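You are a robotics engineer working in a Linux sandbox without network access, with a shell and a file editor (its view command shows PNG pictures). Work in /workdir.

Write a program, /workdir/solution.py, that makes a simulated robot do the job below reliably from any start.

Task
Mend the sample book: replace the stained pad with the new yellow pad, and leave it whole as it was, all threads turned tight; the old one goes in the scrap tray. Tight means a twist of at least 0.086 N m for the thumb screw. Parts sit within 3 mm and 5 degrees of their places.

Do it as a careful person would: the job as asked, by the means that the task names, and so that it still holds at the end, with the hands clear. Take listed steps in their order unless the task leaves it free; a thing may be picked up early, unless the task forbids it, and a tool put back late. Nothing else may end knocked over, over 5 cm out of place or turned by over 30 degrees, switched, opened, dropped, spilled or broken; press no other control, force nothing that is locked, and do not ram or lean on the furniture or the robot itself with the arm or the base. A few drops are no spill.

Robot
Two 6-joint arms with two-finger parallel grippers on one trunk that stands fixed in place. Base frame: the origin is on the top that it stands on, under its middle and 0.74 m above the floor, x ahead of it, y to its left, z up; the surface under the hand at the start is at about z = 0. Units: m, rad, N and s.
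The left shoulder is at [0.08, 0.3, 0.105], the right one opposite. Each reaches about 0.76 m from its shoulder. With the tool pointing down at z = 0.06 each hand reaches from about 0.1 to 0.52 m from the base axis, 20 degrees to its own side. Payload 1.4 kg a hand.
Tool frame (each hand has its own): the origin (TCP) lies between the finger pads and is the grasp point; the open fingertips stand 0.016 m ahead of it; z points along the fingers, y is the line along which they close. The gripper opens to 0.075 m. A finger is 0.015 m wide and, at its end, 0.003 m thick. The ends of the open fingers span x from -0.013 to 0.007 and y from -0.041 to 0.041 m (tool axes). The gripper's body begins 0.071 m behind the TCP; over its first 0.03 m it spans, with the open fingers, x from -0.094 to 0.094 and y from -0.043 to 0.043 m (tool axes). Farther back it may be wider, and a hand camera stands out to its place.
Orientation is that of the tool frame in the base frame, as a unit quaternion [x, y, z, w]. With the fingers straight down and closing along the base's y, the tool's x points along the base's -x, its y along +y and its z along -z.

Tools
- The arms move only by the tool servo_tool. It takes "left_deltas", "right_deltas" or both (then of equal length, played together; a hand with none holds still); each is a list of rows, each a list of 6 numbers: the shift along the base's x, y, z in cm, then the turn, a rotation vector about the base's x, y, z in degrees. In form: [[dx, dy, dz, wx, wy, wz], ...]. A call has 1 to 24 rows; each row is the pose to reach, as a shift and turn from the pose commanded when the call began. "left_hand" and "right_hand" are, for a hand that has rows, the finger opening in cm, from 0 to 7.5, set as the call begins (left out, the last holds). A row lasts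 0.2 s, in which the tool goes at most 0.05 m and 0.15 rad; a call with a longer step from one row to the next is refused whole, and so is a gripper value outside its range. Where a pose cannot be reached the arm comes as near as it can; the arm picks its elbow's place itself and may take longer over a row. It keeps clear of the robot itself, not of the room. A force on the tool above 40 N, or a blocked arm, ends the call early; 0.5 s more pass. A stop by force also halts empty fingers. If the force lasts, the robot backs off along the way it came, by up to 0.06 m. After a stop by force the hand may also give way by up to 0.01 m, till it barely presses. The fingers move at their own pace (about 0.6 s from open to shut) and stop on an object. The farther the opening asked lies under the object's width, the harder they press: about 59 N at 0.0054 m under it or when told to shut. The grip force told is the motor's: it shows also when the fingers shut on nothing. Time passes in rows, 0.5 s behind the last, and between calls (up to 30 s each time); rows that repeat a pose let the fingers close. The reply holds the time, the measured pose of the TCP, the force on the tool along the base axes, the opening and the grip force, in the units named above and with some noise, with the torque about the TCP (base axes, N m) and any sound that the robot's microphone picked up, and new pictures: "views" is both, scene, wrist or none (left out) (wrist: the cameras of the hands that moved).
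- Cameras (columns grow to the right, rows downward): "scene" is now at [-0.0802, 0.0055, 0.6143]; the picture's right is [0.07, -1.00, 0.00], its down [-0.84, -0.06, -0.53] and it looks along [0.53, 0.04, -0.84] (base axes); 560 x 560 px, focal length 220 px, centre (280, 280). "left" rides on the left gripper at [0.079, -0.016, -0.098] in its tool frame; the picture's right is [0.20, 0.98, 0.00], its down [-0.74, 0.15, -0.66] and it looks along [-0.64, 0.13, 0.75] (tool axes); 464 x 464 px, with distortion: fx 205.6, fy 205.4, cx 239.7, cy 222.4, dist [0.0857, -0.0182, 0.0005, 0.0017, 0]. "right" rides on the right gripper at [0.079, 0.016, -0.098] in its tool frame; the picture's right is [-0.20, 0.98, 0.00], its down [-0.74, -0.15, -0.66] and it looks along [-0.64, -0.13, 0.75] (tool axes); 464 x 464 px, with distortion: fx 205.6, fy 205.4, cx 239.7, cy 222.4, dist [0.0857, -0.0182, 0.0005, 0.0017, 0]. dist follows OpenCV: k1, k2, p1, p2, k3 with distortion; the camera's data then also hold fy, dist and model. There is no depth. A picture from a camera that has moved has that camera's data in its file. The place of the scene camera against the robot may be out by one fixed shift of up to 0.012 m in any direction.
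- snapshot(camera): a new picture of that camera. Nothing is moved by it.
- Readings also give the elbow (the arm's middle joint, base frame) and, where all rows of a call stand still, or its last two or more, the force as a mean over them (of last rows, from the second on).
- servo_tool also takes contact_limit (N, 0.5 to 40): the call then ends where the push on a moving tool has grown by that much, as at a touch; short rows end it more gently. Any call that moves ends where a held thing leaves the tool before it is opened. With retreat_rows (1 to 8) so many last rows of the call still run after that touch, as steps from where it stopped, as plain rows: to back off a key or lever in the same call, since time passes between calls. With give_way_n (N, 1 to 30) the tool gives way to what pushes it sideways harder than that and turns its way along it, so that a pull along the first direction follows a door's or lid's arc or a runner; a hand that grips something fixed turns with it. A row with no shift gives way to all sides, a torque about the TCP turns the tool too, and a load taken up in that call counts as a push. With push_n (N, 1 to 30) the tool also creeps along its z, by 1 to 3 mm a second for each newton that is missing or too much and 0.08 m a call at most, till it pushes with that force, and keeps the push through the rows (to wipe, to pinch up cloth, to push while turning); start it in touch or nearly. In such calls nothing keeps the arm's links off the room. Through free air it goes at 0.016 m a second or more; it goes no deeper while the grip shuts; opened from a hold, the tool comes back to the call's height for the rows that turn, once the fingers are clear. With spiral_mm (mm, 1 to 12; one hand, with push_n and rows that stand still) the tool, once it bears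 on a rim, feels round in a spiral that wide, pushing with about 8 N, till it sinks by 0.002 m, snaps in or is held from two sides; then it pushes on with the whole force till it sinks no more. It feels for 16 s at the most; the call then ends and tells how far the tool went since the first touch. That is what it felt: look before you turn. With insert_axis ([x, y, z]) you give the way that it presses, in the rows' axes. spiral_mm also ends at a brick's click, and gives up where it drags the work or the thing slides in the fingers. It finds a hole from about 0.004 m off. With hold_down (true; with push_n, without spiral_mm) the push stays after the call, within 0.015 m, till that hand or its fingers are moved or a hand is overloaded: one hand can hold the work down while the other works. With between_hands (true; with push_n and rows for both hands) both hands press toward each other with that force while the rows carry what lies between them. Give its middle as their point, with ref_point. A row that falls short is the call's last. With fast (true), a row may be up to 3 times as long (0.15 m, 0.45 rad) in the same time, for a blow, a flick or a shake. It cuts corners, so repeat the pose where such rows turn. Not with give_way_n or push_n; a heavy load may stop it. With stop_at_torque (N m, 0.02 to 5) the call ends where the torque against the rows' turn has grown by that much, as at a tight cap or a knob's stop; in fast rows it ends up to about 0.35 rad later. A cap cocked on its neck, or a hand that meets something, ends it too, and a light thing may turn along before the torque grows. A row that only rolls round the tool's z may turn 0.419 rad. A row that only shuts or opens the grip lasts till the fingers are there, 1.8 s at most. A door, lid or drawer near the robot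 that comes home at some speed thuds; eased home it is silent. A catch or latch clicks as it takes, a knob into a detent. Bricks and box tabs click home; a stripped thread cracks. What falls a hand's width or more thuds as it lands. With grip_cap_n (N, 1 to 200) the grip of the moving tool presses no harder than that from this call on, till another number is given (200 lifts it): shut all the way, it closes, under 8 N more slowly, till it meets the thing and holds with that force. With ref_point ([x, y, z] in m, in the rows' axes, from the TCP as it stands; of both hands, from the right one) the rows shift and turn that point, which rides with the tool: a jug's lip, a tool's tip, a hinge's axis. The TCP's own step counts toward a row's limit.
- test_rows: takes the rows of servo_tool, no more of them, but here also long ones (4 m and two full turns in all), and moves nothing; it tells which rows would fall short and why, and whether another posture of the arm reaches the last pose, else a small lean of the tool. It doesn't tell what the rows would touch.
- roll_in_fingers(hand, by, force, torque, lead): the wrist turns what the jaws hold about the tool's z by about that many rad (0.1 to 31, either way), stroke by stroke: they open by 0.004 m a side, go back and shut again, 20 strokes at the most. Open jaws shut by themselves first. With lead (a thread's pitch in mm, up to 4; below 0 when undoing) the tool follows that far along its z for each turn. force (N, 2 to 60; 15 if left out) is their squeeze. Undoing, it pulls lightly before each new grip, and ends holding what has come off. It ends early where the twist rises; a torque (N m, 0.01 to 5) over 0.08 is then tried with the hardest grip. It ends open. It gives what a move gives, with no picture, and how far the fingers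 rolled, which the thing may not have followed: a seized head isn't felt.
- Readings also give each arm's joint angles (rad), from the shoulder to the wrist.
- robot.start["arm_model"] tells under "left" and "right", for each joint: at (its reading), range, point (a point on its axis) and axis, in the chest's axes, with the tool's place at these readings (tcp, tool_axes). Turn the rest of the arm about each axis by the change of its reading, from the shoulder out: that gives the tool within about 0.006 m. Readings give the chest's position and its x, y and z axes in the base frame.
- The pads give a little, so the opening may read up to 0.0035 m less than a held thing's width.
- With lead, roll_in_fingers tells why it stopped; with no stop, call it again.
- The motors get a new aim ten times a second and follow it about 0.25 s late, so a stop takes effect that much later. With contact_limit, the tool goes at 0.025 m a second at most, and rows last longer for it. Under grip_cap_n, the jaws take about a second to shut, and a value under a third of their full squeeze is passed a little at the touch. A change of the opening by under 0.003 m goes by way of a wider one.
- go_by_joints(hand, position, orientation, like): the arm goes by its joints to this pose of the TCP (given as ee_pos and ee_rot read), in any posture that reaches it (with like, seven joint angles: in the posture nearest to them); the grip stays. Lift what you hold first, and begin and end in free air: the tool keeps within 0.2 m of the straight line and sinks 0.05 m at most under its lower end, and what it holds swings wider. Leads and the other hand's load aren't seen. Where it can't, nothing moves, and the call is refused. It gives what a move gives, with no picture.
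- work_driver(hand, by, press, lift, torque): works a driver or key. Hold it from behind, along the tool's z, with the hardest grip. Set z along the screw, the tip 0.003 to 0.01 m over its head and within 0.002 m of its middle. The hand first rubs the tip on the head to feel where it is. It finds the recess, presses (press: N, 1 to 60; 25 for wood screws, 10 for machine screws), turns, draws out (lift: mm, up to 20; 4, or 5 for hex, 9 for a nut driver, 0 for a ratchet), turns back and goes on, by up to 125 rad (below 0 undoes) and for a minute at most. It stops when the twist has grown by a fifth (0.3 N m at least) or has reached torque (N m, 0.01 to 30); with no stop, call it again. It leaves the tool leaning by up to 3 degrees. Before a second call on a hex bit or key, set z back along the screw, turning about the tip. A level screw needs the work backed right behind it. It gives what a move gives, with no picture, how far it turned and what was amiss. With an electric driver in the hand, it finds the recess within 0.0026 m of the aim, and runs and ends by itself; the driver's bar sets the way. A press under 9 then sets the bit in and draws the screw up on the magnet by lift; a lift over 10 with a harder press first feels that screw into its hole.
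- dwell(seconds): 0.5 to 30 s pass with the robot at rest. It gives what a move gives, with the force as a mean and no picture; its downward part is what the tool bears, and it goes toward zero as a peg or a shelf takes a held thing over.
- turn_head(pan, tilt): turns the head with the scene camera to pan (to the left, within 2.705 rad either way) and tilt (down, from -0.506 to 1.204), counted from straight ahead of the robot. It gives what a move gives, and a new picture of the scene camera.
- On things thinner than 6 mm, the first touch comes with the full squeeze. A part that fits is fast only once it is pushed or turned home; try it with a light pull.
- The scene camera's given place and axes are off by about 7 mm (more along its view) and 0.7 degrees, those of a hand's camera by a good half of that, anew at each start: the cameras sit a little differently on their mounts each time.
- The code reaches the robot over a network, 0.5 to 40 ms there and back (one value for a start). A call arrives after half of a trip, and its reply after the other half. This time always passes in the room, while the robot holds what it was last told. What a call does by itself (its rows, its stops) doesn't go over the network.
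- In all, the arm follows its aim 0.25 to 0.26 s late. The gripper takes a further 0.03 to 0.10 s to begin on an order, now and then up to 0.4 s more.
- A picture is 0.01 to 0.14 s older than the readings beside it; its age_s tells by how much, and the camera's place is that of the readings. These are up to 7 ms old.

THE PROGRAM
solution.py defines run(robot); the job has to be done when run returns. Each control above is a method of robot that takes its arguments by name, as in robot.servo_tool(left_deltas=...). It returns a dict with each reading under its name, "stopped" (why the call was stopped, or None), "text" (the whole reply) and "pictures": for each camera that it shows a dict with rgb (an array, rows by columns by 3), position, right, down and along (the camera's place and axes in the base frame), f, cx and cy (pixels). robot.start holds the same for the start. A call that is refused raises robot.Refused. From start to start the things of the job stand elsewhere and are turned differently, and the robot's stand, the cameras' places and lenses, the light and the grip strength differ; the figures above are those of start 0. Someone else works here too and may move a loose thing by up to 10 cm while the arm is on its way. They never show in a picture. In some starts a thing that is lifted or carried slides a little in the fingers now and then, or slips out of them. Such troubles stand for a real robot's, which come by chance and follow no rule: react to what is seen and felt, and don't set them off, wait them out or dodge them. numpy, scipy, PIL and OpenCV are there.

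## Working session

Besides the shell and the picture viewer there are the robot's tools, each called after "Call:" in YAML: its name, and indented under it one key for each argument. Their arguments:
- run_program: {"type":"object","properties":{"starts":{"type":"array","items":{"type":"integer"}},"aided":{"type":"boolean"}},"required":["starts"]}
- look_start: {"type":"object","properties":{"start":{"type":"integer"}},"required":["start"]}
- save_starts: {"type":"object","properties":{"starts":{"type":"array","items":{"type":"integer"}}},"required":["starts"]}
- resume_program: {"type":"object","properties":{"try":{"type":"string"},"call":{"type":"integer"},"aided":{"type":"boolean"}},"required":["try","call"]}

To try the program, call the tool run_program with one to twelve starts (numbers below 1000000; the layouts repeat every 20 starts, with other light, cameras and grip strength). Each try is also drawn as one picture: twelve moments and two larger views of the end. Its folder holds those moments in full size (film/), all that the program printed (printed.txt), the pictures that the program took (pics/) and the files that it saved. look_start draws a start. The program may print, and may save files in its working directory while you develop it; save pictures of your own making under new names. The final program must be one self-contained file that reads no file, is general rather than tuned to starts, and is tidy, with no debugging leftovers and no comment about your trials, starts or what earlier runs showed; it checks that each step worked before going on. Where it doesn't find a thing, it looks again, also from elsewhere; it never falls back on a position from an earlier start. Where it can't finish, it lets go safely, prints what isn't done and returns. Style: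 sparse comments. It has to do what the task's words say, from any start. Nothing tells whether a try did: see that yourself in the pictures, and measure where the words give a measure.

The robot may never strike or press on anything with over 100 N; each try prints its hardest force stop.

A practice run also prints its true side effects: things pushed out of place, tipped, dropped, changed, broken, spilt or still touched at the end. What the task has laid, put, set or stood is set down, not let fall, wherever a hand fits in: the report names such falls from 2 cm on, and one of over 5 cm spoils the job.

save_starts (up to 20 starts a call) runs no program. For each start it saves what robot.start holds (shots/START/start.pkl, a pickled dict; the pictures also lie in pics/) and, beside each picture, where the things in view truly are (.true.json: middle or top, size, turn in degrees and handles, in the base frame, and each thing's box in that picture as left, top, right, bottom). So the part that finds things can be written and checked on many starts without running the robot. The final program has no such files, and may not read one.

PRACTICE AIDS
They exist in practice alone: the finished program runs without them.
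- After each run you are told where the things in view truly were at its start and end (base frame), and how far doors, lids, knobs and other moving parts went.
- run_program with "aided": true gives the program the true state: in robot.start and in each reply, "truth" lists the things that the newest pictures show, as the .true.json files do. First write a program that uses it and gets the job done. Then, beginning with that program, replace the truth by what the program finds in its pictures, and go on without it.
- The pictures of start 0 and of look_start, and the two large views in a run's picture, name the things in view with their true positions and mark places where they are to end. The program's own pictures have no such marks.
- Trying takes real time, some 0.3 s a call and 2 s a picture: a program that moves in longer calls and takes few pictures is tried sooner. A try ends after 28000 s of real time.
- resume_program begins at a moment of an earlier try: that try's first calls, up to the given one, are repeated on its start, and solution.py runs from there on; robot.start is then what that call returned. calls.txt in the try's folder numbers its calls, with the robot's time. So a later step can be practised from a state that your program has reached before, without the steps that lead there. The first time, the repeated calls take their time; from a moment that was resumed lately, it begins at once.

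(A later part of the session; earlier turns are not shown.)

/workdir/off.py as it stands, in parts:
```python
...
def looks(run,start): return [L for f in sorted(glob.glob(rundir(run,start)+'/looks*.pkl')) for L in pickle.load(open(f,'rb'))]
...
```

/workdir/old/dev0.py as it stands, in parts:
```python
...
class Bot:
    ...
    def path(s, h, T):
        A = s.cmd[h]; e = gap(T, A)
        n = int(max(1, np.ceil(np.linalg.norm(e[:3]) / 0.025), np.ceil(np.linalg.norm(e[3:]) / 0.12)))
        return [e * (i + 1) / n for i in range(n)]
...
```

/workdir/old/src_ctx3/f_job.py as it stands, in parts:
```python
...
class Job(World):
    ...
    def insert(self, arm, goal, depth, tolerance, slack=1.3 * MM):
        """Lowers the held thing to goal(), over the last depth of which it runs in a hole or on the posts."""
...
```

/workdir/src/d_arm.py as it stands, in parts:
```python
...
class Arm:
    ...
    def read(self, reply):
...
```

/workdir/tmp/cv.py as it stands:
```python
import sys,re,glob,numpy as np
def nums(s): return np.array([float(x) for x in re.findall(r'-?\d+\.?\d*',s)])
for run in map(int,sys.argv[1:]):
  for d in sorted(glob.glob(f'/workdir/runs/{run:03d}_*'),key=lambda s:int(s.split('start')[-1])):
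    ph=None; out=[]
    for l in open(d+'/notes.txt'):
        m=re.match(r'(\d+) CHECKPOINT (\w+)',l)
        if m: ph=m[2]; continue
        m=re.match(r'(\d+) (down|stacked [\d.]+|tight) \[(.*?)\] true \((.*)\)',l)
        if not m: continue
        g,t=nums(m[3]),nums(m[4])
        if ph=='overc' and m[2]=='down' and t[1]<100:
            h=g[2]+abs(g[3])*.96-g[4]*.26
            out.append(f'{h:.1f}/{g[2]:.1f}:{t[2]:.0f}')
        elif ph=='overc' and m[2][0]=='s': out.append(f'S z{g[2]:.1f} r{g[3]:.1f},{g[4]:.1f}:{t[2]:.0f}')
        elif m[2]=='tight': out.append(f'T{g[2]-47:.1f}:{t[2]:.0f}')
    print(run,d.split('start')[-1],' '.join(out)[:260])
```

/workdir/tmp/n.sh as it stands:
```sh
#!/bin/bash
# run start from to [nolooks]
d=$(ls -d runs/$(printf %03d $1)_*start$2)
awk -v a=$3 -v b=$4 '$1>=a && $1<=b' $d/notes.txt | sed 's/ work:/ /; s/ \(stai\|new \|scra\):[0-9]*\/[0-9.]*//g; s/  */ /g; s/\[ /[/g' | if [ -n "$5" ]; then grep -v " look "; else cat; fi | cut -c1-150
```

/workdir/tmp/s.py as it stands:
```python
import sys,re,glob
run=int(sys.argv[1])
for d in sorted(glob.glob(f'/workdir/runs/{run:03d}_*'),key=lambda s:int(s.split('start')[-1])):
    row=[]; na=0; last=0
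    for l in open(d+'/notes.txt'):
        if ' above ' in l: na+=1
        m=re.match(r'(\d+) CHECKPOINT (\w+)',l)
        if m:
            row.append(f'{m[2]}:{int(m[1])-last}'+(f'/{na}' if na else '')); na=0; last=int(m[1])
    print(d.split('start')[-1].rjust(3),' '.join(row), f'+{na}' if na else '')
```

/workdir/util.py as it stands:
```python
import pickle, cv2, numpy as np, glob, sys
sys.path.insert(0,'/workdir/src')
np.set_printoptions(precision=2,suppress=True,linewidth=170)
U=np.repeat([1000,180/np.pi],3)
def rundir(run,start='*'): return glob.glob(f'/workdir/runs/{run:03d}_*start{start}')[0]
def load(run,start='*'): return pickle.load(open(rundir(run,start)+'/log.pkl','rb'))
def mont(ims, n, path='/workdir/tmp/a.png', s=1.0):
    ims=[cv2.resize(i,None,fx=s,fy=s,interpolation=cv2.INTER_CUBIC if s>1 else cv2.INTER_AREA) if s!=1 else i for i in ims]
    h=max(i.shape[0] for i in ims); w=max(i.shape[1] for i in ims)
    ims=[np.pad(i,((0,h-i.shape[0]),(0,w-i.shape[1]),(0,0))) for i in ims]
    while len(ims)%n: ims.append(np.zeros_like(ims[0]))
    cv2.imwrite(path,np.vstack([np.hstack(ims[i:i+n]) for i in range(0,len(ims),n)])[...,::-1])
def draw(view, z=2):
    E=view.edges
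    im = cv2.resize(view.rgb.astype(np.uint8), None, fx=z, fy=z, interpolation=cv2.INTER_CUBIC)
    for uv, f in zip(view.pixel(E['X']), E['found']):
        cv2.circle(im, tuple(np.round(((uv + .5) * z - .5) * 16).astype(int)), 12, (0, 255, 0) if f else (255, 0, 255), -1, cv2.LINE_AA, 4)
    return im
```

```bash
cd /workdir; python tmp/s.py 27 | cut -c1-260; grep -H "TROUBLE" runs/027_*/notes.txt | cut -c6-130; python tmp/cv.py 27
```

```text
 10 board:0 begunr:8 begun:9 parkedl:100/1 parkedr:109/1 cover:36 old:46 overn:22 stacked:39/1 overc:25 covered:16/1 overl:24 inl:38/1 overl:87/1 inl:55/1 tightl:81 overr:27 inr:22/1 tightr:78 
 19 board:0 begunr:8 begun:10 parkedl:96/1 parkedr:109/1 cover:32 old:36 overn:21 stacked:36/1 overc:25 covered:17/1 overl:28 inl:30/1 tightl:78 overr:22 inr:43/1 tightr:84 
 20 board:0 begunr:8 begun:10 parkedl:117/1 parkedr:114/1 cover:59 old:53 overn:23 stacked:28/1 overc:23 covered:14/1 overl:20 inl:25/1 tightl:84 overr:22 inr:42/1 tightr:88 
 21 board:0 begunr:8 begun:10 parkedl:119/1 parkedr:111/1 cover:34 old:43 overn:22 stacked:20/1 overc:22 covered:16/1 overl:39 inl:26/1 tightl:84 overr:48 inr:30/1 tightr:84 
 23 board:0 begunr:8 begun:9 parkedl:115/1 parkedr:124/1 cover:41 old:48 overn:22 stacked:58/2 overc:22 covered:15/1 overl:25 inl:49/1 tightl:83 overr:31 inr:22/1 tightr:92 
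 25 board:0 begunr:9 begun:10 parkedl:94/1 parkedr:263/1 cover:35 old:43 overn:22 stacked:15/1 overc:25 covered:18/1 overl:23 inl:22/1 tightl:76 overr:194/1 inr:33/1 tightr:74 
 27 board:0 begunr:9 begun:10 parkedl:97/1 parkedr:103/1 cover:31 old:39 overn:22 stacked:19/1 overc:22 covered:12/1 overl:25 inl:29/1 tightl:76 overr:21 inr:39/1 tightr:75 
 28 board:0 begunr:8 begun:10 parkedl:118/1 parkedr:112/1 cover:28 old:41 overn:49 stacked:27/1 overc:50 covered:23/1 overl:22 inl:20/1 overl:308/1 inl:20/1 tightl:92 overr:41 inr:31/1 tightr:89 
 33 board:0 begunr:8 begun:9 parkedl:100/1 parkedr:108/1 cover:33 old:45 overn:22 stacked:18/1 overc:23 covered:27/1 overl:31 inl:20/1 tightl:84 overr:25 inr:22/1 tightr:74 
 35 board:0 begunr:8 begun:10 parkedl:110/1 parkedr:104/1 cover:34 old:47 overn:20 stacked:21/1 overc:23 covered:23/1 overl:20 inl:28/1 overl:186/1 inl:24/1 tightl:80 overr:28 inr:26/1 tightr:83 
 36 board:0 begunr:8 begun:9 parkedl:123/1 parkedr:105/1 cover:31 old:47 overn:22 stacked:93/4 overc:25 covered:16/1 overl:31 inl:37/1 tightl:81 overr:26 inr:34/1 tightr:86 
 37 board:0 begunr:8 begun:10 parkedl:108/1 parkedr:100/1 cover:31 old:49 overn:23 stacked:30/1 overc:22 covered:29/1 overl:35 inl:21/1 tightl:79 overr:21 inr:27/1 tightr:85 
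027_start10/notes.txt:478 TROUBLE Trouble('the left thumb screw is not between the fingers as it should be')
027_start10/notes.txt:525 TROUBLE Trouble('the left thumb screw does not stand in the block')
027_start20/notes.txt:271 TROUBLE Trouble('the cover slipped out of the fingers')
027_start25/notes.txt:211 TROUBLE Trouble('the right thumb screw slipped out of the fingers')
027_start25/notes.txt:683 TROUBLE Trouble('the right thumb screw slipped out of the fingers')
027_start28/notes.txt:334 TROUBLE Trouble('the new pad slipped out of the fingers')
027_start28/notes.txt:412 TROUBLE Trouble('the cover slipped out of the fingers')
027_start28/notes.txt:610 TROUBLE Trouble('the left thumb screw is not between the fingers as it should be')
027_start35/notes.txt:454 TROUBLE Trouble('the left thumb screw is not between the fingers as it should be')
27 10 0.1/0.1:45 S z0.5 r0.3,0.3:45 T-1.3:49 T-1.0:49
27 19 0.6/0.4:45 S z0.4 r0.3,0.6:45 T-0.6:49 T-0.0:49
27 20 0.5/0.5:45 S z0.6 r0.4,0.4:45 T-0.1:49 T0.2:49
27 21 0.7/0.4:45 S z0.5 r0.3,0.3:45 T-0.1:49 T0.1:49
27 23 -0.0/0.1:45 S z0.6 r0.2,1.0:45 T0.1:49 T-0.2:49
27 25 0.9/0.8:46 S z0.5 r0.3,0.2:45 T-0.1:49 T0.3:49
27 27 0.3/0.3:45 S z0.2 r0.2,0.2:45 T-1.9:49 T0.2:49
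27 28 0.5/0.4:45 S z0.5 r0.3,0.4:45 T2.1:49 T0.0:49
27 33 0.5/0.4:45 S z0.5 r0.3,0.9:45 T-0.2:49 T-1.5:49
27 35 0.6/0.3:45 S z0.6 r0.4,0.7:45 T-0.4:49 T-0.0:49
27 36 -0.1/-0.1:45 S z0.4 r0.2,0.6:45 T-0.3:49 T-1.4:49
27 37 0.6/0.4:45 S z0.4 r0.3,0.8:45 T0.0:49 T-0.5:49
```

```bash
cd /workdir; tmp/n.sh 27 10 415 480 | cut -c1-175; echo; tmp/n.sh 27 28 570 612 | cut -c1-175; echo;  tmp/n.sh 27 35 420 456 | cut -c1-175
```

```text
415 look l [1.1 1.6 92.8] jump [0. 0. -0. -0. 0. 0.] book [1.2 0.6 0. 0.2] w0 0.93 335/0.95 book:17/0.76 cove:282/0.90 left:33/0.42 righ:27/0.52
417 look l [1. 1.5 92.8] jump [0.2 0.1 -0.1 -0. 0. 0. ] book [1.2 0.6 0. 0.2] w0 0.93 333/0.95 cove:298/0.91 left:35/0.43 righ:26/0.46
417 bore 55 [-0.6 -0.54 0. ] [1.21 0.64 0. 0. 0. 0.2 ] true ([1, 0, 29], 0.0, 0)
421 look l [107.7 23.4 60.8] jump [-0.5 -0.4 -0. 0. 0.1 -0. ] book [0.7 0.1 0. 0.3] w0 0.90 339/0.92 book:71/0.23 cove:162/0.88 left:32/0.44 righ:47/0
421 shows 0.44 671/900 [0. 0. 0. 0. 0. 0.] true ([109, 24, 27], 163.0, 0)
423 look l [107.8 23.6 48.4] jump [0.4 -0. 0.5 -0.1 -0.1 0. ] book [0.7 0.1 -0. 0.3] w0 0.91 331/0.93 book:73/0.27 cove:164/0.87 left:33/0.45 righ:51/
428 look l [108.6 23.3 45.8] jump [0.2 0.2 -0.3 0. 0. 0. ] book [0.7 0.1 -0. 0.3] w0 0.91 332/0.92 book:75/0.21 cove:155/0.91 left:32/0.47 righ:52/0.4
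430 look l [108. 23.7 44.6] jump [-0.3 -0.1 0.1 0. 0. -0. ] book [0.7 0.1 -0. 0.3] w0 0.92 328/0.93 book:77/0.29 cove:157/0.91 left:13/0.62 righ:52/0.
430 gripped [108.96 22.35 24. -0. 0. 0.04] true ([109, 24, 27], 163.0, 1)
434 CHECKPOINT overl t=714
436 look l [17.2 58.3 80.2] jump [0.1 -0.2 0.3 -0. -0.1 0. ] book [0.7 0.1 -0. 0.3] w0 0.96 415/0.97 cove:267/0.96 righ:50/0.76
441 look l [15.9 55.3 79.7] jump [-0.4 -0.6 -0.2 0. -0. -0.1] book [0.7 0.1 -0. 0.3] w0 0.95 419/0.96 cove:272/0.97 righ:49/0.71
444 look l [16.5 55.2 79.6] jump [-0.2 -0.2 0.1 -0. 0. -0. ] book [0.7 0.1 -0. 0.3] w0 0.96 417/0.97 cove:272/0.97 righ:50/0.78
449 look l [16.3 56. 79.8] jump [0.1 0.5 -0. 0. 0. 0.1] book [0.6 0.1 -0. 0.3] w0 0.95 417/0.97 cove:272/0.97 righ:50/0.74
451 look l [16.7 55.8 79.7] jump [0.4 0. -0.1 0. -0.1 -0. ] book [0.6 0.1 -0. 0.3] w2 0.96 417/0.97 cove:271/0.97 righ:50/0.80
451 above [0.78 -0.17 7.88 0.09 -0.12 -0.05] true ([18, 57, 62], 148.0, 1)
452 pressed [0.42 0.32 2.13 0.66 0.56 -0.05] true ([17, 57, 56], 148.0, 2)
453 look l [16.4 56. 74.3] jump [-0.2 -0.1 0.3 -0.1 0. -0. ] book [0.6 0.1 -0. 0.2] w1 0.96 403/0.97 cove:276/0.95 righ:53/0.77
453 down [0.2 0.27 2.45 0.59 0.56 0.01] true ([17, 57, 56], 148.0, 2)
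455 look l [16.2 56.9 74.1] jump [0.1 0.4 -0.3 -0. 0. 0.1] book [0.7 -0. -0. 0.2] w0 0.82 399/0.83 book:61/0.11 cove:178/0.94 righ:7/0.86 soun:44/0.95
455 turned [0.44 2.56 2.26 1.2 -0.99 -98.91] true ([18, 56, 56], 49.0, 2)
461 look l [16.5 56.6 77. ] jump [0.2 -0.2 -0.5 0.1 -0. -0.1] book [0.7 0.5 0.5 0.3] w0 0.85 409/0.86 book:61/0.21 cove:177/0.95 righ:9/0.67 soun:44/0
461 lifted 3.4 2.9 follows 1.0 [15.71 57.2 56.35 1.54 -1.46 -113.76] true ([18, 56, 59], 49.0, 2)
465 look l [16.7 56.5 78.4] jump [0.2 -0. 0. -0. -0. 0. ] book [0.6 0.4 0.4 0.3] w0 0.85 413/0.86 book:60/0.30 cove:176/0.97 righ:6/0.50 soun:45/0.93
465 lifted 4.8 4.3 follows 0.8 [15.92 57.02 57.77 1.61 -1.76 -113.75] true ([18, 56, 61], 49.0, 2)
469 look l [17.2 56. 80.9] jump [-0. 0.1 -0.2 0. 0. -0. ] book [0.5 0.5 0.7 0.3] w0 0.84 418/0.85 book:61/0.40 cove:176/0.94 righ:7/0.57 soun:43/0.91
469 lifted 7.5 6.8 follows 1.1 [16.57 56.39 60.29 1.75 -2.37 -113.75] true ([19, 55, 63], 49.0, 3)
472 CHECKPOINT inl t=750
474 look l [14.8 55.8 71.8] jump [0.2 0.2 0.5 -0. 0.1 0.1] book [0.6 -0. -0. 0.2] w0 0.96 410/0.98 cove:281/0.95 left:36/0.00 righ:54/0.80
478 TROUBLE Trouble('the left thumb screw is not between the fingers as it should be')

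571 twist 0.07 [14.99 55. 47.43 0. 0. 0. ] true ([12, 53, 53], -47.0, 31)
574 look l [12.4 53.1 69.5] jump [-0.2 -0.2 0.2 -0. 0. -0. ] book [0.4 1.2 -0. 0.1] w0 0.97 386/0.99 cove:288/0.94 left:33/0.00 righ:46/0.72
577 twist 0.05 [14.88 55.03 47.08 0. 0. 0. ] true ([11, 53, 53], 162.0, 32)
580 look l [13.2 53.8 68.8] jump [0. 0.4 -0.3 0.1 0. 0. ] book [0.2 1.3 -0. 0.2] w0 0.97 383/0.98 cove:287/0.94 left:34/0.00 righ:45/0.46
583 short twist 0.04 [14.82 55.05 47.03 0. 0. 0. ] true ([19, 58, 53], 187.0, 33)
584 short twist 0.06 [14.82 55.05 47. 0. 0. 0. ] true ([19, 56, 53], 162.0, 33)
585 short twist 0.04 [14.82 55.05 47. 0. 0. 0. ] true ([19, 54, 53], 136.0, 32)
586 short twist 0.04 [14.82 55.05 47. 0. 0. 0. ] true ([18, 52, 53], 111.0, 32)
587 short twist 0.06 [14.82 55.05 47. 0. 0. 0. ] true ([16, 51, 53], 87.0, 33)
588 short twist 0.08 [14.82 55.05 47. 0. 0. 0. ] true ([15, 51, 53], 62.0, 33)
589 short twist 0.06 [14.82 55.05 47. 0. 0. 0. ] true ([13, 52, 53], 37.0, 33)
590 short twist 0.05 [14.82 55.05 47. 0. 0. 0. ] true ([11, 53, 53], 12.0, 33)
593 look l [12.9 54.2 67.8] jump [0.2 -0.3 0.1 -0. -0.1 0.1] book [0.3 1.3 -0. 0. ] w0 0.96 387/0.98 cove:285/0.95 left:33/0.00 righ:44/0.68
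598 short twist 0.07 [14.96 55.01 47. 0. 0. 0. ] true ([19, 58, 54], 43.0, 31)
599 short twist 0.07 [14.96 55.01 47. 0. 0. 0. ] true ([19, 56, 54], 18.0, 31)
600 short twist 0.04 [14.96 55.01 47. 0. 0. 0. ] true ([18, 55, 55], -7.0, 31)
601 short twist 0.05 [14.96 55.01 47. 0. 0. 0. ] true ([18, 54, 55], -32.0, 31)
602 short twist 0.04 [14.96 55.01 47. 0. 0. 0. ] true ([18, 52, 55], -57.0, 31)
603 short twist 0.06 [14.96 55.01 47. 0. 0. 0. ] true ([17, 52, 55], -82.0, 32)
604 short twist 0.02 [14.96 55.01 47. 0. 0. 0. ] true ([15, 53, 55], 253.0, 32)
605 short twist 0.02 [14.96 55.01 47. 0. 0. 0. ] true ([14, 55, 55], 228.0, 32)
608 look l [13.3 53.9 67.6] jump [0. 0.2 0.1 0.1 -0. -0.1] book [0.4 1.9 -0. 0.1] w0 0.96 383/0.97 cove:289/0.97 left:36/0.00 righ:44/0.77
610 TROUBLE Trouble('the left thumb screw is not between the fingers as it should be')

420 CHECKPOINT overl t=686
421 look l [12.7 56.8 83. ] jump [-0.3 0. 0.1 0. 0. -0. ] book [-1.3 -0.2 0. -0.3] w0 0.94 413/0.95 cove:265/0.95 righ:51/0.80
430 look l [14.7 53.7 81.4] jump [-0.2 -0.6 -0.2 -0. -0. -0.1] book [-1.3 -0.2 0. -0.3] w0 0.95 418/0.96 cove:268/0.96 righ:50/0.78
433 look l [14.9 54.3 81.2] jump [0. 0. 0.1 -0. 0. 0. ] book [-1.2 -0.2 0. -0.3] w0 0.94 414/0.95 cove:268/0.96 righ:49/0.76
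433 above [0.65 -0.56 7.59 0.37 -0.15 0.12] true ([16, 56, 62], 150.0, 0)
434 pressed [0.17 -0.24 1.84 1.04 0.83 0.2 ] true ([15, 56, 56], 150.0, 1)
435 look l [14.7 54.4 75.9] jump [-0.1 0. 0.5 -0. -0. -0. ] book [-1.2 -0.4 -0. -0.4] w0 0.94 406/0.95 cove:270/0.93 righ:48/0.69
435 down [0.15 0.29 2.3 1.01 0.8 0.25] true ([15, 56, 56], 150.0, 1)
437 look l [14.7 54.3 75.8] jump [0.1 0.5 -0.5 0. 0. 0.1] book [-1.1 -0.4 0. -0.4] w0 0.84 388/0.85 book:59/0.46 cove:178/0.79 righ:11/1.00 soun:46/0.
437 turned [2.7 -1.67 2.19 1.37 -1.31 -98.69] true ([17, 53, 56], 51.0, 2)
440 look l [15.1 54.2 79.8] jump [0.1 0.1 -0.2 0. 0. -0.1] book [-1. -0. 0.5 -0.8] w0 0.83 394/0.85 book:57/0.67 cove:179/0.77 righ:14/0.93 soun:52/0.
440 lifted 4.3 4.1 follows 0.7 [18.7 52.85 57.48 1.57 -2.12 -104.38] true ([17, 53, 60], 51.0, 2)
443 look l [15.3 54.1 81.2] jump [0. -0.2 0. -0. -0. -0. ] book [-0.9 -0. 0.4 -0.9] w0 0.84 396/0.85 book:59/0.66 cove:177/0.93 righ:12/0.83 soun:53/0
443 lifted 5.6 5.4 follows 0.7 [18.96 52.74 58.86 1.64 -2.47 -104.39] true ([17, 53, 62], 51.0, 3)
445 look l [15.5 53.9 82.9] jump [-0. 0. -0.2 0. 0. -0. ] book [-0.8 -0.1 0.3 -0.9] w0 0.85 404/0.86 book:59/0.58 cove:179/0.79 righ:12/0.92 soun:52/0
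445 lifted 7.5 7.1 follows 0.6 [19.35 52.36 60.59 1.71 -2.85 -104.39] true ([17, 52, 64], 51.0, 3)
448 CHECKPOINT inl t=714
450 look l [12.7 54.8 72. ] jump [0.3 0.3 0.3 0. -0.1 -0. ] book [-1. -0.4 -0. -0.5] w0 0.93 400/0.94 cove:279/0.96 left:36/0.00 righ:44/0.70
454 TROUBLE Trouble('the left thumb screw is not between the fingers as it should be')
```

```bash
cd /workdir; cat > tmp/sc.py <<'E'
import sys,re; sys.path.insert(0,'/workdir')
from off import *
rows=[];keep=[]
for run in map(int,sys.argv[1:]):
  for d in sorted(glob.glob(f'/workdir/runs/{run:03d}_*'),key=lambda s:int(s.split('start')[-1])):
    s=int(d.split('start')[-1]); Ls={L['n']:L for L in looks(run,s)}; ph=None; lines=open(d+'/notes.txt').read().split('\n'); out=[]
    for i,l in enumerate(lines):
        m=re.match(r'(\d+) CHECKPOINT (\w+)',l)
        if m: ph=m[2]; n0=int(m[1]); continue
        m=re.match(r'(\d+) down ',l)
        if m and ph in('overl','overr') and n0:
            k=6 if ph=='overl' else 7
            sel=[L for n,L in Ls.items() if n0<n<int(m[1]) and L['held']]
            e=[]
            for L in sel:
                est=(L['post'][k][1]@[0,0,.0025,1])[:3]*1e3; t=np.array(L['truth'][k][0]); ahead=-L['tool'][:3,0]*[1,1,0]; ahead/=np.linalg.norm(ahead)
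                e.append([(t-est)@ahead,(t-est)@np.cross(UP,ahead),t[2]-est[2]])
            e=np.mean(e,0); L=sel[-1]; g=(inv(L['tool'])@L['post'][k][1])[:3,3]*1e3
            nxt=[x for x in lines[i:i+8] if ' turned ' in x][0]; z=int(re.search(r'true \(\[-?\d+, -?\d+, (\d+)',nxt)[1])
            out.append(f'{ph[-1]}{L["arm"][0]} {e[0]:4.1f} {e[1]:4.1f} {e[2]:4.1f} g{g[0]:4.1f},{g[2]:4.1f} {"in" if z<55 else "RIM"}'); rows.append((run,*e,z<55)); n0=0
            keep.append((run,s,k,e,sel[-1]))
    print(run,s,' | '.join(out))
R=np.array(rows)
for run in set(R[:,0]): print(run,R[R[:,0]==run,1:].mean(0),R[R[:,0]==run,1:].std(0))
pickle.dump(keep,open('tmp/held.pkl','wb'))
E
python tmp/sc.py 24 26 27 | grep -v "^24 "
```

```text
Traceback (most recent call last):
  File "/workdir/tmp/sc.py", line 19, in <module>
    nxt=[x for x in lines[i:i+8] if ' turned ' in x][0]; z=int(re.search(r'true \(\[-?\d+, -?\d+, (\d+)',nxt)[1])
        ~~~~~~~~~~~~~~~~~~~~~~~~~~~~~~~~~~~~~~~~~~~~^^^
IndexError: list index out of range
```

```bash
cd /workdir; cat > tmp/pl.py <<'E'
import sys,re,glob,numpy as np
F=[];N=[]
for run in map(int,sys.argv[1:]):
  for d in sorted(glob.glob(f'/workdir/runs/{run:03d}_*')):
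    seqs=[];last=-9
    for i,l in enumerate(open(d+'/notes.txt')):
        m=re.match(r'(\d+) lifted ([\d.]+) (\S+) follows (\S+) .*true \(\[\S+ \S+ (\d+)',l)
        if not m: continue
        if i-last>2: seqs.append([])
        last=i; seqs[-1].append((float(m[2]),float(m[4])))
    for q in seqs: (F if q[-1][1]>1.4 else N).append(' '.join(f'{a}/{b}' for a,b in q))
print('FAST',' | '.join(sorted(F,key=len)[-22:])); print(len(F),min(float(f.split('/')[-1]) for f in F))
print('FREE',' | '.join(sorted(N,key=len)[-22:])); v=[float(f.split()[0].split('/')[-1]) for f in N]; print(len(N),np.percentile(v,[0,5,50,95,100]))
E
python tmp/pl.py 26 27
```

```text
FAST 3.3/2.0 | 3.9/3.2 | 4.3/4.0 | 4.9/1.5 | 2.3/2.1 | 3.6/3.0 | 4.0/3.2 | 2.9/1.9 | 3.0/2.3 | 4.2/3.9 | 3.4/2.9 | 3.3/3.3 | 3.1/2.3 | 4.7/3.9 | 2.4/1.8 | 3.3/2.6 | 3.2/2.6 | 2.1/1.1 3.4/2.5 | 1.1/1.0 3.9/3.8 | 2.1/1.2 3.3/2.6 | 2.3/1.3 4.9/4.4 | 1.5/0.6 2.9/2.1
48 1.5
FREE 4.9/-0.3 | 3.7/-0.2 | 4.6/-0.4 | 4.8/-0.3 | 4.4/-0.6 | 3.4/-0.1 | 5.0/-0.3 | 4.4/-0.2 | 4.6/-0.3 | 4.2/-0.5 | 4.6/-0.5 | 4.0/-0.2 | 4.5/-0.3 | 3.6/-0.0 | 5.2/0.6 6.9/0.2 | 3.2/0.8 4.5/0.4 | 3.6/0.8 5.8/0.1 | 3.4/1.0 4.8/0.8 7.5/1.1 | 3.6/0.9 6.6/1.1 8.4/1.0 | 4.8/0.8 6.9/0.9 9.1/0.8 | 4.3/0.7 5.6/0.7 7.5/0.6 | 3.4/0.8 5.5/0.8 11.3/0.2
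59 [-1.  -0.7 -0.2  0.8  1. ]
```

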